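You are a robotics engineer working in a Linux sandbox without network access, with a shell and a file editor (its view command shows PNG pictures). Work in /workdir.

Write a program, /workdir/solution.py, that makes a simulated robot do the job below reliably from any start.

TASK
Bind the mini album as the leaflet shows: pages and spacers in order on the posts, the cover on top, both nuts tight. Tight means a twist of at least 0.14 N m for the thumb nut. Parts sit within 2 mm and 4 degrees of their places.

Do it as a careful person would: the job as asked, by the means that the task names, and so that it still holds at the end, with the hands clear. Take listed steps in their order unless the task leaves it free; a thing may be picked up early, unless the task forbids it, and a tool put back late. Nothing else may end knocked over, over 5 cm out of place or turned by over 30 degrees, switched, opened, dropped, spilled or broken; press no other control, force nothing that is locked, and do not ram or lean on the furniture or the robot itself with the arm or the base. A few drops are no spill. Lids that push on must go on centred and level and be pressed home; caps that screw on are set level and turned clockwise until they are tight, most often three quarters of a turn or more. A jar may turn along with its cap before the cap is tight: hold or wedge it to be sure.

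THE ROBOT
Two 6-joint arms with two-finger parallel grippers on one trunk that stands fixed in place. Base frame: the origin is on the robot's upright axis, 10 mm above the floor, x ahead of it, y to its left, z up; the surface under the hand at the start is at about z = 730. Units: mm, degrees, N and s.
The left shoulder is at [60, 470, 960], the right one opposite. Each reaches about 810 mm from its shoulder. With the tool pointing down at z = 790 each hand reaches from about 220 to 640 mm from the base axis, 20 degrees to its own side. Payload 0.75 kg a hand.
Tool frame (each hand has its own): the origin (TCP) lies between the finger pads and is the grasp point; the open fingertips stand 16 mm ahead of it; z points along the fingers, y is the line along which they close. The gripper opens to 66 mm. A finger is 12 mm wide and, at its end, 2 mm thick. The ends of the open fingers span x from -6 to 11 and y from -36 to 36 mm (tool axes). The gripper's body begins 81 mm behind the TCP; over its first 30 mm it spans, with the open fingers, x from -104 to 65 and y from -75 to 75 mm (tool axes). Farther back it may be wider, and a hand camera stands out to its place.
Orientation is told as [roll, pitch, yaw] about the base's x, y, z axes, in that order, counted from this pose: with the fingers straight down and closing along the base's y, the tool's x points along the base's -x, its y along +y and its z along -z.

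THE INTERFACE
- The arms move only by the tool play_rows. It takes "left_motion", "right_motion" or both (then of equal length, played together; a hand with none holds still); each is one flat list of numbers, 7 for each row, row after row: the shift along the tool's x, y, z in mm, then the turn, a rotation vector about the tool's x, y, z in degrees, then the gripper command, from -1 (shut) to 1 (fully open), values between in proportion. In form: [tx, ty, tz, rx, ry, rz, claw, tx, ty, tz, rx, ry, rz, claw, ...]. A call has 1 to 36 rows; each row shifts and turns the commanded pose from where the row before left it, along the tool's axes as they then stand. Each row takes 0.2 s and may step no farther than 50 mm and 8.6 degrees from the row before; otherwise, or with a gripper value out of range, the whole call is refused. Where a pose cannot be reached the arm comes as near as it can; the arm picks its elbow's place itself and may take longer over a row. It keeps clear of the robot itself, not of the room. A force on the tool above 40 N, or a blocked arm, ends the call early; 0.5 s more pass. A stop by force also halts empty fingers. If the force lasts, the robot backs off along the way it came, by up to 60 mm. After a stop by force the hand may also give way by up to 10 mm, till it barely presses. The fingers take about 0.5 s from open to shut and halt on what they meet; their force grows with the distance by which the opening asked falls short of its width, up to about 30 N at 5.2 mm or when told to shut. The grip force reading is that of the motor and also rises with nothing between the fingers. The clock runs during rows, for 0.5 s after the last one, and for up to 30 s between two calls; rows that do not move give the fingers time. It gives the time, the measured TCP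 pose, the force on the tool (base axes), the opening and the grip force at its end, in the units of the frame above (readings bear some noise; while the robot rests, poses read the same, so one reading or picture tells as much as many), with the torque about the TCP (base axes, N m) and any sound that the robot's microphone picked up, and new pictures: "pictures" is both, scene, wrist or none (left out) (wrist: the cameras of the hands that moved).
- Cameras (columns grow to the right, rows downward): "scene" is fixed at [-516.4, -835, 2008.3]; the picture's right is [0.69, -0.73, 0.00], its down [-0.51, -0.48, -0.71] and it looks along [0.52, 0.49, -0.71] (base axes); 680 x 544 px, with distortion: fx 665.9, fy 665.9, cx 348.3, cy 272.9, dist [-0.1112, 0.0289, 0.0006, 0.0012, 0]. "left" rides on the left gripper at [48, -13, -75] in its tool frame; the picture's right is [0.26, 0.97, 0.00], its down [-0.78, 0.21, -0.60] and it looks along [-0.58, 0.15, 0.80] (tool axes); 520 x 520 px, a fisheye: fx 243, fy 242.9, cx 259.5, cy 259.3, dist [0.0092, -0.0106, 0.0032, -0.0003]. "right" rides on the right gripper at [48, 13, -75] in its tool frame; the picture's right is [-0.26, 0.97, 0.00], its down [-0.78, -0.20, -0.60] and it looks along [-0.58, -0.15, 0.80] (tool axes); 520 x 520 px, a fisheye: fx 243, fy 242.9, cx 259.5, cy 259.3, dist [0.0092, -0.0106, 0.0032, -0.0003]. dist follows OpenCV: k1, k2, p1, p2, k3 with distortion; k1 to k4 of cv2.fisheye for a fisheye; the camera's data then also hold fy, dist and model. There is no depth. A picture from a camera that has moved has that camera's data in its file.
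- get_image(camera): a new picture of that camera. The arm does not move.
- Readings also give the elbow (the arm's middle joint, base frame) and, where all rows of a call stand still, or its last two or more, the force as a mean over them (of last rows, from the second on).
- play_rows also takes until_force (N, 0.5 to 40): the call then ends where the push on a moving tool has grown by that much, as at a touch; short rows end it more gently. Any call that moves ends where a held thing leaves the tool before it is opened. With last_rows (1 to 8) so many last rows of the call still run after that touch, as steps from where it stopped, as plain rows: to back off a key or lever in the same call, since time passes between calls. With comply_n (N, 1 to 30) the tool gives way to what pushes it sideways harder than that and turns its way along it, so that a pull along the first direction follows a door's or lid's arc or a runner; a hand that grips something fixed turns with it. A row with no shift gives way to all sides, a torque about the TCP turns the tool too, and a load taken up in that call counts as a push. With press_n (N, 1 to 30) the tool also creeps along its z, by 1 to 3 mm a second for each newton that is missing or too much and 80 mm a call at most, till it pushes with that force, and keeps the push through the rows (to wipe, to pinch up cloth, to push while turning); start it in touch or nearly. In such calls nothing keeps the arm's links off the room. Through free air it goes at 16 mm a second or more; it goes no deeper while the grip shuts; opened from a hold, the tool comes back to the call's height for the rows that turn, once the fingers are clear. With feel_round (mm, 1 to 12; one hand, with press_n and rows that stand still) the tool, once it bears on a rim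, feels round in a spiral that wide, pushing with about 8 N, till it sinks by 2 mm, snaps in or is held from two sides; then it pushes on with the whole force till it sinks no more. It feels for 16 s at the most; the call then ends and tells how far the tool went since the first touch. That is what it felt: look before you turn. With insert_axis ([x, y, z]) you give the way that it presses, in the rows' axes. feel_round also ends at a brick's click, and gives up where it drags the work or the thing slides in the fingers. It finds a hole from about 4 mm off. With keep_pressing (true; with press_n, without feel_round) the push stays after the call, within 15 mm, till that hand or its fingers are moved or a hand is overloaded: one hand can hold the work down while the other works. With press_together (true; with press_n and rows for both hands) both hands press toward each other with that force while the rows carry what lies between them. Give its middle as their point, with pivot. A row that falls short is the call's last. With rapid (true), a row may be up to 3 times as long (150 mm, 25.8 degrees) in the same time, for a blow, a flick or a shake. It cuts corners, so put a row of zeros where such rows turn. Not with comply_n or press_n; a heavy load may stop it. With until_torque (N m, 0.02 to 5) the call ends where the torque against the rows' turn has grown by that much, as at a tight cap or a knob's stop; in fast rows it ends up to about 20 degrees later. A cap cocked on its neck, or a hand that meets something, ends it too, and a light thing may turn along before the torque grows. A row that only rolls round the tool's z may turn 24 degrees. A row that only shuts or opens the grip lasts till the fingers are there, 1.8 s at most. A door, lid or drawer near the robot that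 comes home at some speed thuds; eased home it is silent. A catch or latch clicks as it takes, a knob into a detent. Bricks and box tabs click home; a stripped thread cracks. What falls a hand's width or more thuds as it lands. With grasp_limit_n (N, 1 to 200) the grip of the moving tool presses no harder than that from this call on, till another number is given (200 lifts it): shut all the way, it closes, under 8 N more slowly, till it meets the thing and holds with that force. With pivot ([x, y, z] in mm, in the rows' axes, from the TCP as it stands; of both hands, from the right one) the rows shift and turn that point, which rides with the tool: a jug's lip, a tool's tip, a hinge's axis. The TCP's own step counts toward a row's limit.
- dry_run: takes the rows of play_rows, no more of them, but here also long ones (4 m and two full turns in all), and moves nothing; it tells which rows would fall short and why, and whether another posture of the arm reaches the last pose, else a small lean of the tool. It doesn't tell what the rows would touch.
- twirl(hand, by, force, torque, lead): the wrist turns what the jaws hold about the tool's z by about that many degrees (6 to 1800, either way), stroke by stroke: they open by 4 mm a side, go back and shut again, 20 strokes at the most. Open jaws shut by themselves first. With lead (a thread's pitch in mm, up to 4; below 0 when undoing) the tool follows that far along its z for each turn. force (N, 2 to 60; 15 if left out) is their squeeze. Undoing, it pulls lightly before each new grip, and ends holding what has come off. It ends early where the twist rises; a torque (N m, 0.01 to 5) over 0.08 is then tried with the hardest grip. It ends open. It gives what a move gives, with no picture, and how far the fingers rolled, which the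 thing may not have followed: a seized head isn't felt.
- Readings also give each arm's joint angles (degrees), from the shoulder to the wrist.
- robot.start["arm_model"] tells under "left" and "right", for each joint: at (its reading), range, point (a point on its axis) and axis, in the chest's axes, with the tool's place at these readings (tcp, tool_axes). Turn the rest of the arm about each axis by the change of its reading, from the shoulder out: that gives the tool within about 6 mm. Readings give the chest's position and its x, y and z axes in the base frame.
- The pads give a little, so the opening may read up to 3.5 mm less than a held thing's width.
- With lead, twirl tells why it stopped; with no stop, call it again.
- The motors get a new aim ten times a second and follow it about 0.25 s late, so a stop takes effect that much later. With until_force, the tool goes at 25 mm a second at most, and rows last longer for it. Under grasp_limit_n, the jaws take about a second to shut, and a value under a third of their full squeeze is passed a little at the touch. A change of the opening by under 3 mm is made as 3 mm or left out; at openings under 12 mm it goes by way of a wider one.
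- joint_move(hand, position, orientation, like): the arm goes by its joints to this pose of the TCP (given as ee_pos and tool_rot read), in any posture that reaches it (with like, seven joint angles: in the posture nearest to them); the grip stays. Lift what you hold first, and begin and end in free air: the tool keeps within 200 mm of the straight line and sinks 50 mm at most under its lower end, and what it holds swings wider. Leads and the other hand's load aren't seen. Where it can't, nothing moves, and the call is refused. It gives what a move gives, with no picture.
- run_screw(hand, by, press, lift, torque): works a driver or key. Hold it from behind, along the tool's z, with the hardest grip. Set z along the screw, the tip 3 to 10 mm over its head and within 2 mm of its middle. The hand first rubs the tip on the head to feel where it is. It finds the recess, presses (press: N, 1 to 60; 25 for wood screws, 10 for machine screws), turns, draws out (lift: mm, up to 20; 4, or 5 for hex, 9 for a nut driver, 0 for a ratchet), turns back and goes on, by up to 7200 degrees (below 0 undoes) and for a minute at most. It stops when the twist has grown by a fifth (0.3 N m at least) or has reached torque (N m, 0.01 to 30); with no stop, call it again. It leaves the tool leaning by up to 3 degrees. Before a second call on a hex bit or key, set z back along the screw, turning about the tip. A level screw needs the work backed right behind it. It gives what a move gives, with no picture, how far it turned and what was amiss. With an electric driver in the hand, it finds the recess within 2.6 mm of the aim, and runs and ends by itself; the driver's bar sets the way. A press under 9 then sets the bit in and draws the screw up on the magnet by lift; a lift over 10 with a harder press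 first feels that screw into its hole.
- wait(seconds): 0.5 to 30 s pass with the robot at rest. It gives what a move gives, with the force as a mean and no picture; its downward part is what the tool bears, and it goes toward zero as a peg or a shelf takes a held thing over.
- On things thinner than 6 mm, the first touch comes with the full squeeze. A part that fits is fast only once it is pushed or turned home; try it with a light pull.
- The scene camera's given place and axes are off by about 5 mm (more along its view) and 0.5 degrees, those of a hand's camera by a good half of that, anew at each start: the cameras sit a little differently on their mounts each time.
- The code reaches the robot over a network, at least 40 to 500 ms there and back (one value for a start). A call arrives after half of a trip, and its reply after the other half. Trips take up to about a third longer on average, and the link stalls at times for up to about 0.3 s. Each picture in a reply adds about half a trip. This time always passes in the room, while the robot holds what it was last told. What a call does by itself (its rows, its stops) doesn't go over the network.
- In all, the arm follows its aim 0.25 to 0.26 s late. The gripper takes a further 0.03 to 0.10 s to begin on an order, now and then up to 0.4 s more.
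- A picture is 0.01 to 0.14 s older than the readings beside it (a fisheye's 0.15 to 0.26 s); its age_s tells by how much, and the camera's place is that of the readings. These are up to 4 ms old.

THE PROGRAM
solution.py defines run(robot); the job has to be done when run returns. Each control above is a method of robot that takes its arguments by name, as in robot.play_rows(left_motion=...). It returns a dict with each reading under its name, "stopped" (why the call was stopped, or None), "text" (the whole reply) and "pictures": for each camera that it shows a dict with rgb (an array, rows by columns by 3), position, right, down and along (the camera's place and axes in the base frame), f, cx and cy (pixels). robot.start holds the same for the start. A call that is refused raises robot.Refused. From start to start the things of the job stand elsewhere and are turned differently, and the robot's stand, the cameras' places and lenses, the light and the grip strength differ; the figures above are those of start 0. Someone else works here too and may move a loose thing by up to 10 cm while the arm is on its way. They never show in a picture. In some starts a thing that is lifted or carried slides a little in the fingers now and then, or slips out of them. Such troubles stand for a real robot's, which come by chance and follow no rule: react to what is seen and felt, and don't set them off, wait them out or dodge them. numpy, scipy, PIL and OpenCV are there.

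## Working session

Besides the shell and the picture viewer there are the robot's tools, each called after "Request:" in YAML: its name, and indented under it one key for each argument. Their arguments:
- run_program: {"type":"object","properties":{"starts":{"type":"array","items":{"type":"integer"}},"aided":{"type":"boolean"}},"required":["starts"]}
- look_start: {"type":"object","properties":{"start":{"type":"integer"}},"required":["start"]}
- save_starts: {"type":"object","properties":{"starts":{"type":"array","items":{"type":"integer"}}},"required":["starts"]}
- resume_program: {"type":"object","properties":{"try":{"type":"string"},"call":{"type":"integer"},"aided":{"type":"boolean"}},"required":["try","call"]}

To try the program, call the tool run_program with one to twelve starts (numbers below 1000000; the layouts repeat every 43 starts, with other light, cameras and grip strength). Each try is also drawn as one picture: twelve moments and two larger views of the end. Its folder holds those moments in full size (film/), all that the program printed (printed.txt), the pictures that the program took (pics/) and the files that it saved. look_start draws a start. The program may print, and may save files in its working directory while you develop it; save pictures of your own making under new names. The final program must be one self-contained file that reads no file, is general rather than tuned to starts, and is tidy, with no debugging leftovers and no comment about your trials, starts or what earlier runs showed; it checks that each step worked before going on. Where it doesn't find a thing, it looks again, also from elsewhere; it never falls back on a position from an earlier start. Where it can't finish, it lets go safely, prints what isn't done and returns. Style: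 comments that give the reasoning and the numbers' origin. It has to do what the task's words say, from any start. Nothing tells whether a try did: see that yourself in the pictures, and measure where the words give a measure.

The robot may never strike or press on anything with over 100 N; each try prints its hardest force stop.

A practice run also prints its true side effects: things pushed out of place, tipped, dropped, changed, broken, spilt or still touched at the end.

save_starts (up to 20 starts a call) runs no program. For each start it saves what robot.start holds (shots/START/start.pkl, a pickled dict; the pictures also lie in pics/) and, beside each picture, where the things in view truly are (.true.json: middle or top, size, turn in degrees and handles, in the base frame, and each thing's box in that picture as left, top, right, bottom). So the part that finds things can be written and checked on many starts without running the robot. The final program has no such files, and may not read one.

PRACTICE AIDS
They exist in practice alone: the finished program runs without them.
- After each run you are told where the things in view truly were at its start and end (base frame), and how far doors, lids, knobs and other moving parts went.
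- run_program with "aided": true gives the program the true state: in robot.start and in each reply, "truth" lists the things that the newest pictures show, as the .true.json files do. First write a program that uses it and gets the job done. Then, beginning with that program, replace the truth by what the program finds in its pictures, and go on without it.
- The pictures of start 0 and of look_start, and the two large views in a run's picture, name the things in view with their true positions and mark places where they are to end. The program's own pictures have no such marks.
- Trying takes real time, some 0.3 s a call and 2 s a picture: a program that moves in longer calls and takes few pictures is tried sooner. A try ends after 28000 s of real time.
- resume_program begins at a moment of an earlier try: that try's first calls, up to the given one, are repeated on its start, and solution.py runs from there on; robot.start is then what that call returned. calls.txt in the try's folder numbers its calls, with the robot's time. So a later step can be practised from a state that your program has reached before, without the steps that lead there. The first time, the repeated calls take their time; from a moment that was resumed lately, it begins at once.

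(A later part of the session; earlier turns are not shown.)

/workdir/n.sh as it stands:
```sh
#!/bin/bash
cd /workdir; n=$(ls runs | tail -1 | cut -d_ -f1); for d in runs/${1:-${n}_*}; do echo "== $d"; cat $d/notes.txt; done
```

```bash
        """Find the loose nuts anew.  Glare can hide one in a view, so the views' scores add up."""
        self.nuts, scores = [nut for nut in self.nuts if nut in self.seats], {}
        ground, things, sure = self.relief(self.parts + self.nuts), corners(self.parts + self.nuts), []
        for view in chain(views, self.outlooks(np.array(near))):
            for middle, score in nut_spots(view, ground, things, self.risers):
                nut = next((nut for nut in scores if norm((nut.middle - middle)[:2]) < 16), None) or Nut(middle)
                if score > scores.get(nut, 0):
                    nut.set(middle, UP)
                scores[nut] = scores.get(nut, 0) + score - 0.2
            sure = [nut for nut in sorted(scores, key=scores.get, reverse=True) if scores[nut] > 0.45]
            if len(self.nuts + sure) >= 2:
                break
        self.nuts += sure
        note('  nuts', [(nut.middle, round(scores.get(nut, 0), 2)) for nut in self.nuts])

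    def examine(self, nut):
        """Find how a loose nut lies: it may be tilted, on its side or upside down."""
        views = list(self.close_views(nut.middle, 50, (45, -60, -10)))
        middle, axis, score = fit_nut(views, nut.middle) if len(views) > 1 else (None, None, 0)
        note('  examine', len(views), middle, axis, score)
        if score < 0.55:
            raise Trouble("a nut is not where it was")
        if abs(axis[2]) > 0.97:                         # the fit is good to some 8 degrees
            axis = UP * np.sign(axis[2])
            around = height_at(self.relief([nut]), middle + box((-3, -3, 0), (3, 3, 0))) + NUT_TOP / 2
            middle[2] = around[abs(around - middle[2]).argmin()]
        nut.set(middle, axis)

    # ---- the album

    @property
    def layers(self):
        """The back cover and what is on its posts."""
        return [part for part in self.parts if part in self.seats]

    def set_album(self, back):
        back = levelled(back, self.back.pose[2, 3])
        for thing, seat in self.seats.items():
            thing.pose = back @ seat

    def locate_album(self, view, anywhere=False):
        """Whether the album is seen.  Its top layer has play, so the posts have the last word."""
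        top = self.layers[-1]
        seat = self.seats[top]
        fit = fit_part(view, top, view.mat @ top.pose, (4, 4, 0, 0, 0, 3))
        if anywhere and fit.share < 0.7:
            loose = [part for part in self.parts if part not in self.seats]
            fit = find_part(view, top, loose, [top.pose[2, 3]])
        if fit.share < (0.7 if anywhere else 0.5) or fit.least < 0.35 or fit.count < 20:
            note('  album not seen', fit.share, fit.least, fit.count)
            return False
        seen = fit.seen @ inv(seat)
        if not any(nut in self.seats for nut in self.nuts):
            seen = Fit(view, seen, post_outlines(inv(seen)[:3, 3], seat[2, 3] + THICK),
                       (0.3, 0.3, 0.01, 0.01, 0.01, 0.25), np.array([0, HOLE_Y, 0]), (2.5, 2, 1.5)).seen
        note('  album', fit.share, fit.least, to_six(inv(view.mat @ self.back.pose) @ seen))
        self.set_album(inv(view.mat) @ seen)
        return True

    def search_album(self):
        """Look for the album and return the view that shows it."""
        point = self.layers[-1].pose[:3, 3]
        for view in chain(self.close_views(point, 70, (-30, 10)), self.outlooks(point)):
            if self.locate_album(view, anywhere=True):
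                return view
        raise Trouble("the album was not found")

    # ---- free room

    @property
    def risers(self):
        """Boxes round the blocks on which the kit's layers lie."""
        return [apply(part.slot, box((*-part.half * [0.8, 1], 0), (*part.half * [0.8, 1], 0)))
                for part in self.parts[1:]]

    def relief(self, without=()):
        """A map of the heights of all that stands on and round the mat."""
        relief = np.full(GRID.shape[:2], -MAT_THICK, np.float32)
        bodies = [box((*-MAT_HALF, 0), (*MAT_HALF, 0)),
                  box((*PAD_MIDDLE - PAD_HALF, 0), (*PAD_MIDDLE + PAD_HALF, PAD_TOP))]
        bodies += self.risers + corners(thing for thing in self.parts + self.nuts if thing not in without)
        for body in sorted(bodies, key=lambda b: b[:, 2].max()):
            cv2.fillConvexPoly(relief, cv2.convexHull(cells(body)), float(body[:, 2].max()))
        beyond = GRID[..., 1] - LEAFLET_Y
        relief[beyond > 0] = 40 + 2.5 * beyond[beyond > 0]
        base = np.mean([inv(arm.from_base(np.eye(4))) for arm in self.arms], 0)
        relief[GRID @ base[0, :2] + base[0, 3] < DECK_X] = DECK_TOP - base[2, 3]
        return relief

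    def free_places(self, half, margin, without):
        """Level places for a thing of this half size, with a margin for the fingers."""
        relief, ground = self.relief(without), self.relief(self.parts + self.nuts)
        ground[footprints(self.risers, 2)] = -1
        free = (widened(relief, np.add(half, margin)) < ground + 1) & (ground >= 0)
        free &= -widened(-ground, np.add(half, 8)) > ground - 1
        free &= widened(relief, 80) < 60                         # the hand's body needs room beside the deck
        return np.dstack([GRID, ground])[::2, ::2][free[::2, ::2]]
'''
open(p,'w').write(s)

p='src/c_vision.py';s=open(p).read()
s=s.replace('''def find_part(view, part, others):
    """The best fit of a part anywhere on or beside the mat, but not where the `others` lie."""''','''def find_part(view, part, others, heights):
    """The best fit of a part anywhere on or beside the mat, but not where the `others` lie."""''')
s=s.replace("flat_view(view, view.mat, xs, ys, 7)","flat_view(view, view.mat, xs, ys, np.mean(heights) + THICK)")
s=s.replace('''        corners = (apply(other.pose, other.bodies[0])[:, :2] - [xs[0], ys[0]]) / cell''','''        cover = (apply(other.pose, other.bodies[0])[:, :2] - [xs[0], ys[0]]) / cell''').replace("cv2.convexHull(np.rint(corners)","cv2.convexHull(np.rint(cover)")
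s=s.replace('''        for z in (0, PAD_TOP):
            for flip in (0, 180):
                guess = view.mat @ pose(xs[i], ys[j], z) @ rot_z(yaw + flip)
''','''        yaws = sorted((yaw, yaw + 180), key=lambda a: abs(wrap(a - yaw_of(part.pose))))
        for z in heights:
            for yaw in yaws if part.hole_y else yaws[:1]:            # a spacer looks the same both ways round
                guess = view.mat @ pose(xs[i], ys[j], z) @ rot_z(yaw)
''')
s=s.replace("def hide(self, corners):","def hide(self, body):").replace("(corners in the camera's frame)","(its corners in the camera's frame)").replace("corners[:, None] * share + corners[None] * (1 - share)","body[:, None] * share + body[None] * (1 - share)")
s=s.replace("        corners = (FINGER_OUTLINE + [0","        rim = (FINGER_OUTLINE + [0").replace("zip(corners, corners[1:],","zip(rim, rim[1:],")
s=s.replace("yaws, count, apart):","yaws, count, spacing):").replace("`apart` cells apart","`spacing` cells apart").replace("(i, j), apart, -1e9","(i, j), spacing, -1e9")
open(p,'w').write(s)
p='src/a_geom.py';s=open(p).read()
s=s.replace("from itertools import chain","from functools import lru_cache\nfrom itertools import chain")
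open(p,'w').write(s)
E
cat > src/g_job.py <<'E'


# ---------------------------------------------------------------- taking and putting down

PAD_X = -2.7                       # the pads' middle lies this far to the camera's side of the hand's axis
NUT_WIDTH = 19.5
EASY_STRETCH = 545.0               # from the shoulder; the upright hand reaches 595


class Grasp:
    """A way to hold a thing.

    tip: the tip's pose in the thing's frame; width: what the fingers close on; near: how well the
    hand has to be placed; give: how much higher it may stay where the floor is in the way;
    way_in: from how far behind and above it comes.
    """

    def __init__(self, tip, width, cost, near=1.5, give=0.0, way_in=(0, 12)):
        self.tip, self.width, self.cost, self.near, self.give, self.way_in = tip, width, cost, near, give, way_in
        self.gap = min(width + 16, 66)

    def at(self, place, ground):
        """The tip's pose with the thing at a place."""
        tip = place @ self.tip
        return raised(tip, np.clip(-headroom(ground, tip, self.gap), 0, self.give))

    def before(self, tip):
        back, up = self.way_in
        return pose(*-back * unit(tip[:2, 0]), up) @ tip


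def edge_grasps(part):
    """Grasps across a part's middle, where a push on both posts is balanced."""
    tab = 7.0 * (part.tab == 0)
    return [Grasp(pose(0, -tab / 2, -2.5) @ rot_z(flip) @ rot_y(-lean) @ pose(-PAD_X), part.width + tab,
                  lean, near=1.5 - tab / 14, give=3.5 + lean / 10)
            for flip in (0, 180) for lean in (0, 8, 16, 24, 30)]


def tab_grasps(part):
    """Grasps on the ends of a page's tab.  The hand can lean back, so it reaches much farther."""
    if part.tab is None:
        return []
    return [Grasp(pose(part.tab, -25.5, 1) @ rot_z(90) @ rot_y(-lean) @ pose(-2), 40.0, lean, near=1.2,
                  give=2.0, way_in=(10, 8))
            for lean in (30, 36, 42, 48)]


def nut_grasps():
    """Grasps on a nut's head from all round it."""
    return [Grasp(pose(z=8.5) @ rot_z(turn) @ rot_y(-lean) @ pose(-PAD_X, 0, -4.5), NUT_WIDTH,
                  abs(lean) / 2, way_in=(0, 18))
            for turn in range(0, 360, 15) for lean in range(-150, 151, 10)]


def turning_grasps():
    """Grasps with a nut on the hand's axis, or as near to it as the pads safely hold it."""
    return [Grasp(rot_z(turn) @ pose(1, 0, 3), NUT_WIDTH, 0, near=1.0, way_in=(0, 17)) for turn in range(0, 360, 20)]


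class Handler(Bench):
    """Picking things up and putting them down."""

    def effort(self, arm, tip, gap, relief):
        """The cost of a pose of the hand: infinite if out of reach or in collision."""
        if tilt_of(tip) > 56 or headroom(relief, tip, gap) < -0.5:
            return np.inf
        room = min(arm.room(tip), arm.room(raised(tip, lift_for(tip))) + 2)
        if room < 0:
            return np.inf
        cramped = max(0, -headroom(relief, tip, gap + 8))
        return max(0, 15 - room) + abs(arm.joints_for(tip)[5]) / 20 + 2 * min(cramped, 10) + 60 * abs(tip[2, 1])

    def plan(self, thing, grasps, goals, arms=None):
        """The best (arm, grasp, goal) to take a thing somewhere, or None.

        goals(arm, grasp) gives pairs of a cost and a pose of the thing, the cheapest first.
        """
        relief, ground = self.relief([thing]), self.relief(self.parts + self.nuts)
        picks = [(grasp.cost + self.effort(arm, grasp.at(thing.pose, relief), grasp.gap, relief), arm, grasp)
                 for grasp in grasps for arm in arms or self.arms]
        least, best = np.inf, None
        for cost, arm, grasp in sorted(picks, key=lambda pick: pick[0]):
            for extra, goal in goals(arm, grasp) if cost < least else ():
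                if cost + extra >= least:
                    break
                total = cost + extra + self.effort(arm, grasp.at(goal, ground), grasp.gap, relief)
                if total < least:
                    least, best = total, (arm, grasp, goal)
        note('  plan', thing.name, least, best and (best[0].hand, to_six(thing.pose @ best[1].tip), to_six(best[2])))
        return best

    def pick(self, arm, thing, grasp):
        """Take a thing, looking at it twice on the way in case it has been moved."""
        self.use(arm)
        arm.grip(grasp.gap, 0)
        arm.travel(raised(grasp.before(thing.pose @ grasp.tip), 35), picture=True)
        for last in (False, True):
            if not self.locate(self.look(arm), thing):
                raise Trouble(f"the {thing.name} is not where it was")
            relief = self.relief([thing])
            tip = grasp.at(thing.pose, relief)
            if not last:
                arm.move(grasp.before(tip), step=15, picture=True)
        arm.settle(grasp.before(tip), grasp.near, above=4)
        if grasp.give and headroom(relief, tip, grasp.gap) < 0.5:      # it lies flat: the fingertips have to touch
            arm.move(raised(tip, -1.5), step=5, free=False)
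        else:
            arm.move(tip, step=5)
        arm.settle(tip, grasp.near + 0.7, 2)
        note('  at', to_six(inv(tip) @ arm.tip))
        self.close(arm, thing, grasp.width, picture=True)
        arm.held, arm.held_gap, arm.in_hand = thing, arm.gap, inv(arm.tip) @ thing.pose
        self.look(arm)
        arm.move(raised(arm.tip, 25), step=12)

    def close(self, arm, thing, width, **options):
        arm.grip(0, 4, **options)
        if not width - 4 < arm.gap < width + 2:              # the pads give by up to 3.5 mm
            raise Trouble(f"the fingers did not close on the {thing.name} ({arm.gap} mm)")

    def release(self, arm, by=12):
        """Open the fingers and lift the hand clear."""
        if arm.held:
            arm.held.pose, arm.held = arm.tip @ arm.in_hand, None
        arm.grip(arm.gap + by)
        arm.move(raised(arm.tip, 15), raised(arm.tip, max(30, lift_for(arm.tip))), step=15, picture=True)

    def put(self, arm, place):
        """Lay the held thing down."""
        thing = arm.held
        arm.travel(raised(place, 25) @ inv(arm.in_hand), picture=True)
        self.look(arm)
        tip = place @ inv(arm.in_hand)
        tip = raised(tip, np.clip(-headroom(self.relief([thing]), tip, arm.gap), 0, 8))
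        arm.move(tip, step=8, free=False)
        arm.settle(tip, 5, 2)
        self.release(arm)
        if thing in self.parts:
            thing.pose = levelled(thing.pose, place[2, 3])
            self.search(thing, [self.look(arm)])

    def handy_places(self, half, margin, thing, arm):
        """Some free places with their costs, those that an arm reaches best first."""
        places = self.free_places(half, margin, [thing])
        costs = np.maximum(arm.stretch(places) - EASY_STRETCH, 0) * 2 + abs(arm.stretch(places) - 450) / 10
        costs += np.maximum(abs(places[:, :2]) + half + 30 - MAT_HALF, 0).sum(1) / 2        # away from the rim
        chosen = []
        while len(chosen) < 30 and np.isfinite(costs).any():
            k = costs.argmin()
            chosen.append((costs[k], pose(*places[k])))
            costs[norm(places - places[k], axis=1) < 25] = np.inf
        return chosen

    def relay(self, part):
        """Bring a part that no hand can take straight to the album nearer, and turn it its way."""
        places = {arm: self.handy_places(part.half + [0, 5], (4, 8), part, arm) for arm in self.arms}
        plan = self.plan(part, edge_grasps(part) + tab_grasps(part), lambda arm, _: places[arm])
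        if not plan:
            raise Trouble(f"the {part.name} is out of reach")
        arm, grasp, place = plan
        self.pick(arm, part, grasp)
        self.put(arm, place)

    def shift(self, nut, places):
        """Move a nut to one of some places, and stand it as near to upright as the hand can lean."""
        def goals(arm, grasp):
            lean = np.degrees(np.arctan2(grasp.tip[2, 0], grasp.tip[2, 2]))
            can = np.clip(lean, -40, 45)
            amiss = abs(lean - can)                         # let go within 20 degrees, it rights itself
            for cost, place in places:
                for turn in (0, -35, 35, -70, 70):
                    tip = rot_z(arm.bearing(place[:3, 3]) + turn) @ rot_y(-can)
                    goal = tip @ inv(grasp.tip)
                    goal[:3, 3] = place[:3, 3] + UP * nut_height(amiss) - goal[:3, 2] * NUT_TOP / 2
                    yield cost + 3 * amiss + 100 * (amiss > 20), goal

        plan = self.plan(nut, nut_grasps(), goals)
        if not plan:
            raise Trouble("a nut is out of reach")
        arm, grasp, place = plan
        self.pick(arm, nut, grasp)
        self.put(arm, place)
E
cat > src/h_bind.py <<'E'


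# ---------------------------------------------------------------- binding

# A nut drops 4.7 mm onto its post, then takes six turns of 0.75 mm down to the cover.
STACK_TOP, NUT_ENTRY, PITCH = 21.5, 4.7, 0.75
# The twist reading holds up to 0.04 N m of the wrist's own friction, and 0.14 N m are asked for.
TWIST = 0.22


class Binder(Handler):
    """The steps of the job."""

    def survey(self):
        views = [self.calibrate(arm) for arm in self.arms]
        for part in self.parts[::-1]:
            self.search(part, views if part.pose[0, 3] < 0 else views[::-1])
        self.search_nuts(views)

    def lay_back_cover(self):
        """Bring the back cover to where both hands can work upright over it, moving nuts out of the way."""
        back, margin = self.back, (20, 24)

        def cost(places):
            stretch = np.max([arm.stretch(places) for arm in self.arms], 0)
            return np.maximum(stretch, 0.8 * EASY_STRETCH + 0.2 * stretch) + np.maximum(-118 - places[..., 1], 0)

        def best(without):
            places = self.free_places(back.half, margin, without)
            return places[cost(places).argmin()] if len(places) else np.array([0, 1e3, 0])

        for _ in range(6):
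            site, ideal = best([back]), best([back] + self.nuts)
            note('site', site, cost(site), ideal, cost(ideal), cost(back.pose[:3, 3]), to_six(back.pose))
            if norm(back.pose[:3, 3] - site) < 12 and tilt_of(back.pose) < 1.5 and abs(yaw_of(back.pose)) < 8:
                back.pose = levelled(back.pose, site[2])
                return
            if cost(site) > max(cost(ideal) + 5, EASY_STRETCH + 10):
                nut = min(self.nuts, key=lambda n: (abs(n.middle - ideal)[:2] - back.half).max())
                arm = min(self.arms, key=lambda a: a.stretch(nut.middle))
                self.examine(nut)
                self.shift(nut, [(extra, place) for extra, place in self.handy_places((NUT_R, NUT_R), 16, nut, arm)
                                 if (abs(place[:2, 3] - ideal[:2]) > back.half + margin + 25).any()])
                continue
            plan = self.plan(back, edge_grasps(back), lambda *_: [(0, pose(*site))])
            if not plan:
                raise Trouble("the back cover is out of reach")
            arm, grasp, place = plan
            self.pick(arm, back, grasp)
            self.put(arm, place)
        raise Trouble("the back cover does not lie well")

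    def work_down(self, arm, depth):
        """Sink the hand by `depth`, dithering wherever it sticks.  Returns whether it got there.

        The arm gives 0.5 N for each mm that it is held back.  At some 8 N a page is levered out of
        the fingers, so the aim never runs more than 7 mm ahead.
        """
        aim = arm.tip[2, 3]
        goal, sizes = aim - depth, [0.7, 0.9, 1.2, 1.5]
        while arm.tip[2, 3] > goal:
            lower = max(arm.tip[2, 3] - 7, min(goal - 1.5, aim - 2))
            if lower < aim - 1.5:
                arm.sink(aim - lower)
                aim = lower
            elif sizes:
                arm.dither(sizes.pop(0))
            else:
                return False
            note('   down', len(sizes), aim - goal, arm.tip[2, 3] - goal)
        return True

    def thread(self, arm, seat, holes, aside, entry):
        """Get the held thing's holes onto the posts, by more than `entry` mm.

        A layer hides the posts when over them, so they are measured from `aside`.  The holes catch
        from 1 mm off, which is about the arm's scatter; dithering under a light push does the rest.
        """
        def tip(height):
            return self.back.pose @ levelled(seat, POST_TOP + height) @ inv(arm.in_hand)

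        def heights():
            return apply(inv(self.back.pose) @ arm.tip @ arm.in_hand, holes)[:, 2] - POST_TOP

        for _ in range(5):
            arm.travel(pose(*self.back.pose[:3, :3] @ aside) @ tip(24), picture=True)
            if not self.locate_album(self.look(arm)):
                raise Trouble("the album is not where it was")
            arm.move(tip(22), tip(13), step=20, picture=True)
            self.look(arm)
            arm.move(tip(3), step=5)
            arm.settle(tip(2), 1.5, 2, apply(arm.in_hand, holes), above=4)
            note('  hover', to_six(inv(tip(0) @ arm.in_hand) @ arm.tip @ arm.in_hand))
            self.work_down(arm, heights().mean() + 3.7)
            self.look(arm)
            note(' peck', heights(), to_six(inv(tip(0) @ arm.in_hand) @ arm.held.pose))
            if heights().max() < -entry:
                self.set_album(pose(*(arm.held.pose - self.back.pose @ seat)[:3, 3]) @ self.back.pose)
                return
            arm.move(raised(arm.tip, 10 - heights().min()), step=6)
        raise Trouble(f"the {arm.held.name} did not go onto its place")

    def seat_for(self, part):
        return pose(0, HOLE_Y - part.hole_y, THICK * self.parts.index(part))

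    def on_posts(self, part):
        holes = apply(inv(self.back.pose) @ part.pose, part.holes)
        return norm((holes - self.back.holes)[:, :2], axis=1).max() < 8 and holes[:, 2].max() < POST_TOP - 1

    def add_layer(self, part):
        """Put a layer on the posts and see that it lies flat on the one before."""
        seat = self.seat_for(part)
        if not self.on_posts(part):
            self.bring_layer(part, seat)
        for _ in range(3):
            miss = to_six(inv(self.back.pose @ seat) @ part.pose)
            note('LAYER', part.name, miss)
            if not self.on_posts(part) or miss[2] < -2:
                break
            self.set_album(part.pose @ inv(seat))
            if miss[2] < 1.7 and abs(miss[3]) * part.width < 150 and abs(miss[4]) < 1.2:
                self.seats[part] = seat
                self.set_album(self.back.pose)
                return
            self.press_layer(part, seat)
        raise Trouble(f"the {part.name} does not sit on the posts")

    def bring_layer(self, part, seat):
        for _ in range(3):
            ways = (0,) if part.hole_y else (0, 180)            # a spacer fits both ways round
            goals = [(0, self.back.pose @ levelled(seat, POST_TOP + 8) @ rot_z(way)) for way in ways]
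            plan = self.plan(part, edge_grasps(part), lambda *_: goals)
            if plan:
                break
            self.relay(part)
        else:
            raise Trouble(f"the {part.name} is out of reach")
        arm, grasp, goal = plan
        self.pick(arm, part, grasp)
        if goal is not goals[0][1]:
            arm.in_hand = arm.in_hand @ rot_z(180)
        self.thread(arm, seat, part.holes, (-30 * arm.side, 20 + part.width, 0), 2.0)
        lowest = np.vstack([apply(part.pose, part.bodies[0]), apply(arm.tip, hand_points(arm.gap))])[:, 2].min()
        self.work_down(arm, lowest - (self.back.pose @ seat)[2, 3] - 1.5)
        self.set_album(arm.tip @ arm.in_hand @ inv(seat))
        note('  low', to_six(inv(self.back.pose @ seat) @ arm.tip @ arm.in_hand))
        self.release(arm, 7 if part.width < 20 else 10)         # beside a spacer, a photo is in the way
        self.measure_layer(arm, part, seat)

    def measure_layer(self, arm, part, seat):
        """Find how a layer lies that has just been let go."""
        part.pose, view = self.back.pose @ seat, self.look(arm)
        fit = Fit(view, view.mat @ part.pose, part.shape, (3, 3, 3, 3, 3, 3))
        if fit.share > 0.75:
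            part.pose = inv(view.mat) @ fit.seen
        else:
            self.search(part, [view])

    def press_layer(self, part, seat):
        """Push a layer that hangs on the posts down, with the shut fingertips between its holes."""
        spot = apply(part.pose, (0, part.hole_y, THICK))
        arm = min(self.arms, key=lambda a: a.stretch(spot))
        tip = pose(*spot) @ rot_z(yaw_of(self.back.pose) + 90 - 90 * arm.side) @ pose(-PAD_X)
        self.use(arm)
        arm.grip(0, 0)
        arm.travel(raised(tip, 25), picture=True)
        self.look(arm)
        arm.move(raised(tip, 3), step=6)
        self.work_down(arm, arm.tip[2, 3] - (self.back.pose @ seat)[2, 3] - THICK - 0.8)
        arm.move(raised(arm.tip, 20), step=10)
        self.release(arm, 60)
        self.measure_layer(arm, part, seat)

    # ---- the nuts

    def nut_on(self, arm):
        """The nut on the post at this arm's end, if there is one."""
        return next((nut for nut in self.nuts if nut in self.seats and self.seats[nut][0, 3] * arm.side < 0), None)

    def fetch_nut(self, arm):
        """Get a nut upright into this hand; leave the other hand the one that is nearer to it."""
        other = self.arms[arm.side > 0]
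        if all(nut in self.seats for nut in self.nuts):
            self.search_nuts()
        loose = [nut for nut in self.nuts if nut not in self.seats]
        if not loose:
            raise Trouble("a nut was not found")
        nut = min(loose, key=lambda n: arm.stretch(n.middle) - other.stretch(n.middle))
        for _ in range(7):
            self.examine(nut)
            plan = tilt_of(nut.pose) < 1 and self.plan(nut, turning_grasps(), lambda *_: [(0, nut.pose)], [arm])
            if plan:
                self.pick(arm, nut, plan[1])
                return nut
            self.shift(nut, self.handy_places((NUT_R, NUT_R), 16, nut, arm))
        raise Trouble("a nut could not be stood upright within reach")

    def add_nut(self, arm):
        """Put a nut on the post at this arm's end and screw it tight while the other hand holds the album."""
        other, nut = self.arms[arm.side > 0], self.nut_on(arm)
        if nut and nut.tight:
            return
        if not nut:
            nut = self.fetch_nut(arm)
            seat = (pose(-HOLE_X * arm.side, HOLE_Y, POST_TOP - NUT_ENTRY)
                    @ rot_z(90 - 90 * arm.side + yaw_of(arm.in_hand)))
            self.thread(arm, seat, [(0, 0, 0)], (0, 0, 0), 3.3)
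            self.seats[nut], arm.held = seat, None
            arm.sink(-4)                                       # takes the push off
        else:
            self.use(arm)
            arm.grip(NUT_WIDTH + 16, 0)
            arm.travel(pose(*nut.middle + UP * 30) @ rot_z(arm.bearing(nut.middle)))
        self.steady(other, nut)
        self.screw(arm, nut)
        self.release(arm)
        other.move(raised(other.tip, 35), step=12)
        other.park()

    def steady(self, arm, nut):
        """Press on the album's end with about 4 N, leaning out of the circle that the other hand sweeps."""
        spot, relief = self.back.pose @ pose(-68 * arm.side, -9, STACK_TOP), self.relief()

        def cost(tip):
            clearance = norm((apply(tip, hand_points(0)) - nut.middle)[hand_points(0)[:, 2] > 90, :2], axis=1).min()
            return self.effort(arm, raised(tip, 2), 0, relief) + 3 * max(0, 135 - clearance) + tilt_of(tip) / 2

        tip = min((spot @ rot_z(90 - (90 - turn) * arm.side) @ rot_y(-lean) @ pose(7.8)
                   for turn in range(-45, 31, 5) for lean in (42, 45, 48, 51)), key=cost)
        note('steady', cost(tip), to_six(tip))
        arm.grip(0, 0)
        arm.travel(pose(*-60 * unit(tip[:2, 0]), 70) @ tip, raised(tip, 25), picture=True)
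        self.look(arm)
        arm.move(raised(tip, 3), step=8)
        arm.sink(arm.tip[2, 3] - tip[2, 3] + 8)
        note('  pressed', to_six(inv(tip) @ arm.tip), arm.reply[arm.hand + '_ft_force'])
        if arm.tip[2, 3] < tip[2, 3] - 5:
            raise Trouble("the album was not under the hand that should hold it")

    def regrasp(self, arm, nut, rolled, offset):
        """Open, turn the hand back to `rolled`, centre it on the nut by a picture, and shut."""
        arm.grip(NUT_WIDTH + 15, 0)
        arm.roll(rolled - arm.rolled, wait=2, picture=True)
        for _ in range(3):
            self.set_album(self.back.pose)
            before = nut.middle
            if not self.locate(self.look(arm), nut):
                raise Trouble("the nut is not on its post")
            self.set_album(pose(*nut.middle - before) @ self.back.pose)
            tip = pose(*nut.pose[:3, 3]) @ rot_z(yaw_of(arm.tip)) @ pose(offset, 0, 2.5)
            high = arm.tip[2, 3] - tip[2, 3]
            if high > 20:
                arm.move(raised(tip, 16), step=8, picture=True)
                continue
            if high < -3 or arm.tip[2, 3] < self.back.pose[2, 3] + STACK_TOP + 0.3:
                arm.move(raised(tip, 6), tip, step=4)
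            elif high > 4:
                arm.move(tip, step=4)
            note('  regrasp', to_six(inv(tip) @ arm.tip))
            arm.settle(tip, 1.3, 3)
            note('         ', to_six(inv(tip) @ arm.tip))
            if apart(arm.tip, tip) < 2:
                break
        self.close(arm, nut, NUT_WIDTH)

    def screw(self, arm, nut):
        """Run a nut down in strokes of 290 degrees till the twist rises, then tighten it."""
        for _ in range(14):
            if arm.claw > -1:
                self.regrasp(arm, nut, -145, 1.0)
            start = arm.rolled
            arm.roll(145 - start, until_torque=0.1)
            seat = self.seats[nut]
            seat[2, 3] = max(STACK_TOP, seat[2, 3] - PITCH * (arm.rolled - start) / 360)
            note(' stroke', arm.rolled - start, seat[2, 3], arm.twist, arm.gap)
            if (arm.reply["stopped"] or arm.twist > 0.12) and self.tighten(arm, nut):
                seat[2, 3], nut.tight = STACK_TOP, True
                return
            arm.grip(NUT_WIDTH + 15, 0)
        raise Trouble("a nut does not get tight")

    def tighten(self, arm, nut):
        """Turn a seated nut on in small steps, held in the middle of the pads.  Returns whether it is tight."""
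        self.regrasp(arm, nut, -60, -PAD_X)
        twists = [0, 0]
        for step in range(24):
            arm.roll(5)
            twists.append(arm.twist)
            note('   twist', arm.rolled, arm.twist, arm.gap)
            recent = np.median(twists[-3:])
            if recent >= TWIST:
                return True
            if arm.gap < NUT_WIDTH - 2.2 or (step > 7 and recent < 0.08):     # slipping, or not seated yet
                break
        return False
E
cat > dev/x5.py <<'E'
def run(robot):
    global TWIST
    s = restore(Binder(robot), STATE); other, arm = s.arms; nut = s.nuts[0]
    s.seats[nut] = pose(55, 18, STACK_TOP); s.set_album(pose(2) @ s.back.pose); TWIST = 9
    s.tighten(arm, nut); robot.get_image(camera='left'); note([t['yaw'] for t in nut_truth(robot)])
    s.tighten(arm, nut); robot.get_image(camera='left'); note([t['yaw'] for t in nut_truth(robot)])
E
./mk.sh dev/x_res.py dev/state.py dev/x5.py
cat > dev/y8.py <<'E'
from show import *
import lib
lib.note=lambda *a:print('     ',*[round(x,2) if isinstance(x,float) else x for x in a])
class R: start=pickle.load(open('../shots/2/start.pkl','rb'))
s=Binder(R)
for a in s.arms: a.mat=pose(425,0,748)@rot_z(-92)
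V=load('022*2')['views']
for i in (0,1,5,6,7):
    t=time.time();print(i);nut_spots(view(V[i]),s.relief(s.parts),corners(s.parts),s.risers);print(time.time()-t)
E
cd dev; python y8.py; python w8.py
```

```text
0
        spot [-222.11 -110.19    7.  ] 1.0 1.3 301.03
        spot [ 200.08 -142.2     7.  ] 0.91 0.44 508.15
        spot [62.5 81.8 15. ] 0.22 -0.28 421.31
0.20664191246032715
1
        spot [ 200.43 -141.65    7.  ] 1.0 1.04 310.75
        spot [-221.62 -111.55    7.  ] 0.94 0.33 510.22
        spot [-62.51  81.46  15.  ] 0.25 -0.53 403.47
0.19380974769592285
5
        spot [ -28.55 -210.71   -2.  ] 0.59 -0.71 314.49
        spot [  -5.5  -212.64   -2.  ] 0.48 -0.73 307.11
        spot [-61.67  83.86  15.  ] 0.41 -0.62 323.7
        spot [53.03 84.11 15.  ] 0.33 -0.4 286.8
        spot [ -15.62 -243.18   -2.  ] 0.29 -0.81 325.52
0.30855298042297363
6
        spot [-221.86 -110.54    7.  ] 1.0 1.26 253.93
        spot [75.16 87.61 15.  ] 0.41 -0.61 430.41
        spot [-48.78  81.93  15.  ] 0.38 -0.32 346.37
0.20891809463500977
7
        spot [ 200.4  -141.44    7.  ] 1.0 1.1 259.88
        spot [  96.76 -208.48   -2.  ] 0.64 -0.69 326.33
        spot [-86.69  92.3   15.  ] 0.54 -0.71 435.99
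        spot [46.46 83.58 15.  ] 0.42 -0.46 342.21
0.2601306438446045
0 0 6.4 [ 0.79 -0.17 -0.98] 2 93 1.43 |  3 -14 1.42 |  2 94 1.44 | 0.37
0 28 -0.7 [-0.63  0.51 -0.64] 29 69 1.12 |  28 71 1.12 |  27 68 1.16 | 0.43
5 180 -2.0 [ 1.84  2.1  -0.38] 175 65 1.39 |  176 67 1.38 |  176 58 1.44 | 0.38
5 0 6.2 [-0.55 -0.06 -0.72] 5 58 1.47 |  4 42 1.47 |  5 31 1.47 | 0.36
6 85 -0.8 [-0.52 -1.3  -0.46] 97 123 1.19 |  97 123 1.11 |  98 123 1.13 | 0.37
6 0 6.0 [-0.1   0.67 -0.96] 3 140 1.34 |  3 135 1.33 |  3 110 1.37 | 0.41
22 47 -0.6 [1.17 0.63 0.18] 39 95 0.98 |  48 100 0.99 |  48 100 1.02 | 0.36
22 0 6.1 [-0.01 -0.22 -1.19] 3 -2 1.38 |  5 -22 1.38 |  5 -10 1.42 | 0.41
20 0 6.4 [-0.5   1.97  0.28] 1 35 1.48 |  1 10 1.47 |  1 88 1.51 | 0.38
20 0 -2.6 [ 2.4  -0.66  0.49] 4 104 1.19 |  4 104 1.18 |  3 112 1.2 | 0.38
```

Request:
resume_program:
  try: "031_start2"
  call: 198
  aided: true

```text
start 2: the program ran to its end; ended at 432 s after 58 calls; force stops 0; side effects: al front is still touched; al nut0 is still touched; picture: runs/033_start2/film.png
truly, at the start (base frame, mm): album back cover middle [484.0, -11.0, 771.0], turned -93.0 degrees; album page middle [521.0, -218.0, 759.0], turned -93.0 degrees; spacer strip middle [373.0, 199.0, 757.0], turned -93.0 degrees; album page middle [450.0, 195.0, 759.0], turned -93.0 degrees; spacer strip middle [354.0, -211.0, 757.0], turned -93.0 degrees; album page middle [540.0, 191.0, 757.0], turned -93.0 degrees; album front cover middle [434.0, -214.0, 757.0], turned -93.0 degrees; thumb nut middle [273.0, -202.0, 755.0], turned 172.0 degrees; thumb nut middle [323.0, 217.0, 755.0], turned -27.0 degrees; album project board middle [424.0, -9.0, 747.0], turned -93.0 degrees
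truly, at the end (base frame, mm): album back cover middle [313.0, 17.0, 763.0], turned -106.0 degrees; album page middle [309.0, 18.0, 754.0], turned -106.0 degrees; spacer strip middle [330.0, 12.0, 761.0], turned -106.0 degrees; album page middle [309.0, 18.0, 760.0], turned -106.0 degrees; spacer strip middle [330.0, 12.0, 755.0], turned -106.0 degrees; album page middle [309.0, 18.0, 765.0], turned -106.0 degrees; album front cover middle [313.0, 17.0, 768.0], turned -106.0 degrees; thumb nut middle [315.0, -41.0, 776.0], turned 104.0 degrees; thumb nut middle [324.0, 218.0, 755.0], turned -27.0 degrees; album project board middle [424.0, -8.0, 747.0], turned -93.0 degrees; album leaflet middle [761.0, -91.0, 872.0], turned -98.0 degrees
```

```bash
cd /workdir; ./n.sh | cut -c1-300
```

```text
== runs/033_start2
[c0 v-1] # tighten
[c1 v0]   nut 1.14 [  46.97 -116.     28.5 ] [-0.9  0.9 -0. ]
[c2 v0]   regrasp [ 2.39  3.62 -2.    0.44 -0.36  0.56]
[c5 v0]           [-0.48 -1.92 -2.01  0.16 -0.56 -0.49]
[c7 v0]    twist -56.68 0.19 17.70
[c8 v0]    twist -51.60 0.21 17.70
[c9 v0]    twist -46.79 0.14 17.70
[c10 v0]    twist -41.99 0.26 17.80
[c11 v0]    twist -37.37 0.31 17.80
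[c12 v0]    twist -32.28 0.30 17.80
[c13 v0]    twist -27.59 0.36 17.80
[c14 v0]    twist -22.49 0.37 17.80
[c15 v0]    twist -17.49 0.34 17.80
[c16 v0]    twist -12.71 0.36 17.80
[c17 v0]    twist -7.69 0.37 17.80
[c18 v0]    twist -2.18 0.35 18.10
[c19 v0]    twist 2.60 0.40 18.40
[c20 v0]    twist 7.92 0.30 18.80
[c21 v0]    twist 13.11 0.33 18.80
[c22 v0]    twist 17.82 0.40 18.90
[c23 v0]    twist 22.91 0.37 18.90
[c24 v0]    twist 28.61 0.16 18.40
[c25 v0]    twist 33.32 0.17 17.80
[c26 v0]    twist 38.32 0.18 17.60
[c27 v0]    twist 43.12 0.26 17.60
[c28 v0]    twist 48.13 0.27 17.60
[c29 v0]    twist 52.31 0.43 17.40
[c30 v0]    twist 58.21 0.17 17.40
[c31 v0] [-97.0, 119.0, -27.0]
[c31 v0] # tighten
[c32 v1]   nut 1.16 [  45.05 -110.36   28.5 ] [-1.91  5.64  0.  ]
[c32 v1]   regrasp [ 4.96  4.07 -2.05 -0.21 -0.82 -0.  ]
[c35 v1]           [-2.18  1.19 -2.22 -0.11 -0.04  0.08]
[c36 v2]   nut 1.16 [  45.11 -110.27   28.5 ] [ 0.05  0.09 -0.  ]
[c37 v2]   regrasp [-4.03  0.06 -2.65  0.61  0.54  0.65]
[c40 v2]           [-3.65 -1.34 -2.76 -0.04  0.63 -0.17]
[c41 v3]   nut 1.17 [  45.11 -110.3    28.5 ] [ 0.01 -0.04  0.  ]
[c42 v3]   regrasp [-0.53  1.77 -2.17  0.1   0.36  0.54]
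[c43 v3]           [-0.36  1.1  -2.26 -0.06  0.29  0.36]
[c45 v3]    twist -53.79 0.17 18.90
[c46 v3]    twist -48.99 0.21 18.80
[c47 v3]    twist -44.17 0.15 18.40
[c48 v3]    twist -39.09 0.17 17.80
[c49 v3]    twist -34.67 0.25 17.70
[c50 v3]    twist -29.69 0.35 17.70
[c51 v3]    twist -24.99 0.41 17.80
[c52 v3]    twist -19.79 0.37 18.00
[c53 v3]    twist -14.79 0.31 18.10
[c54 v3]    twist -9.09 0.19 17.80
[c55 v3]    twist -4.59 0.28 17.80
[c56 v3]    twist 0.91 0.11 17.60
[c57 v3]    twist 5.90 0.20 17.20
[c58 v3] [-106.0, 104.0, -27.0]
[c58 v3] cpu 0.71
```

```bash
cd /workdir && ls && wc -l src/*.py && cat mk.sh n.sh st.sh && cat src/a_geom.py src/b_kit.py
```

```text
__pycache__
dev
mk.sh
n.sh
pics
runs
shots
solution.py
src
st.sh
start0
   84 src/a_geom.py
  154 src/b_kit.py
  323 src/c_vision.py
  143 src/d_nut.py
  330 src/e_arm.py
  264 src/f_bench.py
  183 src/g_job.py
  295 src/h_bind.py
   64 src/z_dev.py
 1840 total
#!/bin/bash
# usage: mk.sh [extra files]  -> dev build ; mk.sh final
cd /workdir
if [ "$1" = final ]; then cat src/[a-y]*.py | grep -v '^ *note(' > solution.py; else cat src/[a-y]*.py "$@" src/z_dev.py > solution.py; fi
python -m py_compile solution.py
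#!/bin/bash
cd /workdir; n=$(ls runs | tail -1 | cut -d_ -f1); for d in runs/${1:-${n}_*}; do echo "== $d"; cat $d/notes.txt; done
#!/bin/bash
# st.sh run call -> dev/state.py
cd /workdir; python - "$@" <<'P'
import sys,pickle,glob
S=pickle.load(open(glob.glob(f'runs/{sys.argv[1]}')[0]+'/log.pkl','rb'))['snaps'];print(sorted(S))
open('dev/state.py','w').write(f'STATE = {S[int(sys.argv[2])]!r}\n')
P
from functools import lru_cache
from itertools import chain

import cv2
import numpy as np
from scipy.ndimage import gaussian_filter1d, map_coordinates
from scipy.spatial.transform import Rotation

inv, norm = np.linalg.inv, np.linalg.norm
UP = np.array([0.0, 0.0, 1.0])


# ---------------------------------------------------------------- poses (4 x 4; mm, degrees)

def pose(x=0.0, y=0.0, z=0.0, turn=(0.0, 0.0, 0.0)):
    m = np.eye(4)
    m[:3, :3] = cv2.Rodrigues(np.radians(np.asarray(turn, float)))[0]
    m[:3, 3] = x, y, z
    return m


def rot_x(a):
    return pose(turn=(a, 0, 0))


def rot_y(a):
    return pose(turn=(0, a, 0))


def rot_z(a):
    return pose(turn=(0, 0, a))


def from_six(v):
    return pose(*v[:3], turn=v[3:])


def to_six(m):
    return np.r_[m[:3, 3], Rotation.from_matrix(m[:3, :3]).as_rotvec(degrees=True)]


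def apply(m, points):
    return np.asarray(points, float) @ m[:3, :3].T + m[:3, 3]


def yaw_of(m):
    return np.degrees(np.arctan2(m[1, 0], m[0, 0]))


def tilt_of(m):
    return np.degrees(np.arccos(np.clip(m[2, 2], -1, 1)))


def wrap(a):
    return (a + 180) % 360 - 180


def unit(v):
    return v / np.maximum(norm(v, axis=-1, keepdims=True), 1e-9)


def raised(m, height):
    return pose(z=height) @ m


def levelled(m, z):
    return pose(m[0, 3], m[1, 3], z) @ rot_z(yaw_of(m))


def frame(origin, z, y):
    """The pose with this z axis and a y axis as near to the given one as it can be."""
    m, x = pose(*origin), unit(np.cross(y, z))
    m[:3, :3] = np.c_[x, np.cross(z, x), z]
    return m


def box(low, high):
    return np.array([[x, y, z] for x in (low[0], high[0]) for y in (low[1], high[1])
                     for z in (low[2], high[2])], float)


def apart(a, b):
    """The distance between two poses, seen from above."""
    return norm(a[:2, 3] - b[:2, 3])


# ---------------------------------------------------------------- the kit
# Sizes and colours are those of the kit's parts as measured in pictures of them.
# Mat frame: origin in the middle of the mat's top, x to the robot's right, y away from it.
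# A part's frame: origin in the middle of its underside, x along it, y toward its holes.

COLOUR = dict(mat=(95, 129, 118), pad=(176, 192, 191), table=(222, 189, 149),
              blue=(120, 166, 210), yellow=(235, 201, 88), green=(135, 215, 132),
              brown=(167, 130, 86), cream=(228, 214, 188), red=(215, 84, 110),
              white=(235, 232, 215))
MAT_HALF, MAT_THICK, GRID_STEP = np.array([300.0, 165.0]), 9.0, 25.4
PAD_MIDDLE, PAD_HALF, PAD_TOP = np.array([0.0, 60.0]), np.array([100.0, 55.0]), 8.0
LENGTH, THICK = 160.0, 3.0
HOLE_X, HOLE_Y, HOLE_R = 55.0, 18.0, 3.0
POST_R, POST_TOP = 2.15, 30.7
PHOTO_X = (-50.67, 0.0, 50.67)
NUT_R, NUT_TOP = 10.0, 14.0
NUT_PROFILE = ((0.0, 5.8), (3.7, 9.75), (12.5, 9.75), (14.0, 8.8))      # height and radius of its rims

# A shape is an array of edge points.  Its columns: place, direction (the named colour lies to the
# left of it), that colour, the height of the wall under the edge, and the kind of edge.
XYZ, ALONG, RGB, WALL, KIND = slice(0, 3), slice(3, 6), slice(6, 9), 9, 10
VIVID, PALE, LINE, SHINY = range(4)


def edge(a, b, z, colour, wall=0.0, step=4.0, kind=None):
    a, b = np.array(a, float), np.array(b, float)
    n = max(2, int(norm(b - a) / step) + 1)
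    if kind is None:
        kind = PALE if colour in ("cream", "white") else VIVID
    rest = [z, *unit(b - a), 0, *COLOUR[colour], wall, kind]
    return np.c_[np.linspace(a, b, n), np.tile(rest, (n, 1))]


def outline(middle, half, z, colour, wall=0.0, corner=4.0, step=4.0):
    """The four sides of a rectangle, without its corners."""
    (x0, y0), (x1, y1), c = np.subtract(middle, half), np.add(middle, half), corner
    sides = (((x0 + c, y0), (x1 - c, y0)), ((x1, y0 + c), (x1, y1 - c)),
             ((x1 - c, y1), (x0 + c, y1)), ((x0, y1 - c), (x0, y0 + c)))
    return np.vstack([edge(a, b, z, colour, wall, step) for a, b in sides])


def hole_rims(y, colour):
    a = np.radians(np.arange(0, 360, 22.5))
    rest = np.tile([0, *COLOUR[colour], THICK, VIVID], (len(a), 1))
    return np.vstack([np.c_[x + HOLE_R * np.cos(a), y + HOLE_R * np.sin(a), 0 * a + THICK,
                            np.sin(a), -np.cos(a), rest] for x in (-HOLE_X, HOLE_X)])


def moved(m, shape):
    shape = shape.copy()
    shape[:, XYZ], shape[:, ALONG] = apply(m, shape[:, XYZ]), shape[:, ALONG] @ m[:3, :3].T
    return shape


class Part:
    """A cover, page or spacer: how it looks, where the kit keeps it, and where it was last seen."""

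    def __init__(self, name, colour, slot, width=50.0, tab=None, photo=0.0):
        self.name, self.colour, self.width, self.tab = name, colour, width, tab
        self.half = np.array([LENGTH, width]) / 2
        self.hole_y = HOLE_Y if width > 20 else 0.0
        self.holes = np.array([[x, self.hole_y, 0] for x in (-HOLE_X, HOLE_X)])
        self.slot = self.pose = pose(*slot, PAD_TOP)
        self.bodies = [box((*-self.half, 0), (*self.half, THICK + photo))]
        rim = outline((0, 0), self.half, THICK, colour, THICK, 3.0)
        if name == "back cover":
            pieces = [rim]
            self.bodies += [box((x - POST_R, HOLE_Y - POST_R, 0), (x + POST_R, HOLE_Y + POST_R, POST_TOP))
                            for x in (-HOLE_X, HOLE_X)]
        elif name == "front cover":                     # its spine band begins at y = 11
            rim[rim[:, 1] > 11, RGB], rim[rim[:, 1] > 11, KIND] = COLOUR["red"], VIVID
            pieces = [rim, edge((-78, 11), (78, 11), THICK, "red"), hole_rims(HOLE_Y, "red")]
        elif tab is None:
            pieces = [rim, hole_rims(0.0, colour)]
        else:                                           # a 40 x 7 tab and three 40 x 27 photos
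            pieces = [rim[(rim[:, 1] > -24.9) | (abs(rim[:, 0] - tab) > 22)],
                      edge((tab - 16, -32), (tab + 16, -32), THICK, colour, THICK),
                      hole_rims(HOLE_Y, colour)]
            pieces += [outline((x, -7.5), (20, 13.5), THICK + photo, "white", photo, 2.0)
                       for x in PHOTO_X]
            self.bodies.append(box((tab - 20, -32, 0), (tab + 20, -25, THICK)))
        self.shape = np.vstack(pieces)


class Nut:
    """A thumb nut.  Its frame: origin at the mouth of its hole, z toward its closed top."""

    name, bodies = "thumb nut", [box((-NUT_R, -NUT_R, 0), (NUT_R, NUT_R, NUT_TOP))]

    def __init__(self, middle):
        self.set(middle, UP)
        self.tight = False

    def set(self, middle, axis):
        self.pose = frame(middle - axis * NUT_TOP / 2, axis, np.cross(axis, [0.8, 0.6, 1e-3]))

    @property
    def middle(self):
        return apply(self.pose, UP * NUT_TOP / 2)


def nut_height(tilt):
    """How high a nut's middle is when it rests at a tilt."""
    c, s = np.cos(np.radians(tilt)), abs(np.sin(np.radians(tilt)))
    return max((NUT_TOP / 2 - z) * c + r * s for z, r in NUT_PROFILE)


def corners(things):
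    """The things' bodies where they lie."""
    return [apply(thing.pose, body) for thing in things for body in thing.bodies]


def post_outlines(eye, foot):
    """The silhouettes of the back cover's posts above the height `foot`, seen from `eye`."""
    rows = []
    for x in (-HOLE_X, HOLE_X):
        away = np.arctan2(HOLE_Y - eye[1], x - eye[0])
        for a in np.radians(np.linspace(-90, 90, 9)):
            c, s = np.cos(away + a), np.sin(away + a)
            place = [x + POST_R * c, HOLE_Y + POST_R * s]
            if abs(a) < 1.5:
                rows.append(place + [POST_TOP - 0.4, -s, c, 0])
            else:
                rows += [place + [z, 0, 0, -np.sign(a)] for z in np.linspace(foot + 1, POST_TOP - 1.5, 12)]
    return np.c_[rows, np.tile([*COLOUR["yellow"], 0, SHINY], (len(rows), 1))]


def kit_parts():
    """The back cover, then the layers in the order that the leaflet shows."""
    return [Part("back cover", "cream", (0, 60)),
            Part("blue page", "blue", (205, 110), tab=PHOTO_X[2], photo=3.0),
            Part("first spacer", "brown", (205, -60), width=14.0),
            Part("yellow page", "yellow", (-205, 20), tab=PHOTO_X[1], photo=3.0),
            Part("second spacer", "brown", (-205, -60), width=14.0),
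            Part("green page", "green", (-205, 110), tab=PHOTO_X[0]),
            Part("front cover", "cream", (205, 20))]


def grid_lines():
    """The mat's printed grid, at three points for each square, none of them at a crossing."""
    third = GRID_STEP / 3
    x, y = 33.5 * third, 18.5 * third
    ends = [((GRID_STEP * i, -y), (GRID_STEP * i, y)) for i in range(-11, 12)]
    ends += [((-x, GRID_STEP * i), (x, GRID_STEP * i)) for i in range(-6, 7)]
    lines = np.vstack([edge(a, b, 0, "mat", 0, third - 1e-6, LINE) for a, b in ends])
    return lines[(abs(lines[:, :2] - PAD_MIDDLE) > PAD_HALF + 6).any(1)]


MAT_RIMS = np.vstack([outline((0, 0), MAT_HALF, 0, "mat", MAT_THICK, 12, 8),
                      outline(PAD_MIDDLE, PAD_HALF, PAD_TOP, "pad", PAD_TOP, 7, 6)])
MAT_SHAPE = np.vstack([MAT_RIMS, grid_lines()])
KIT_SHAPE = np.vstack([MAT_RIMS] + [moved(p.slot, p.shape) for p in kit_parts()])
```

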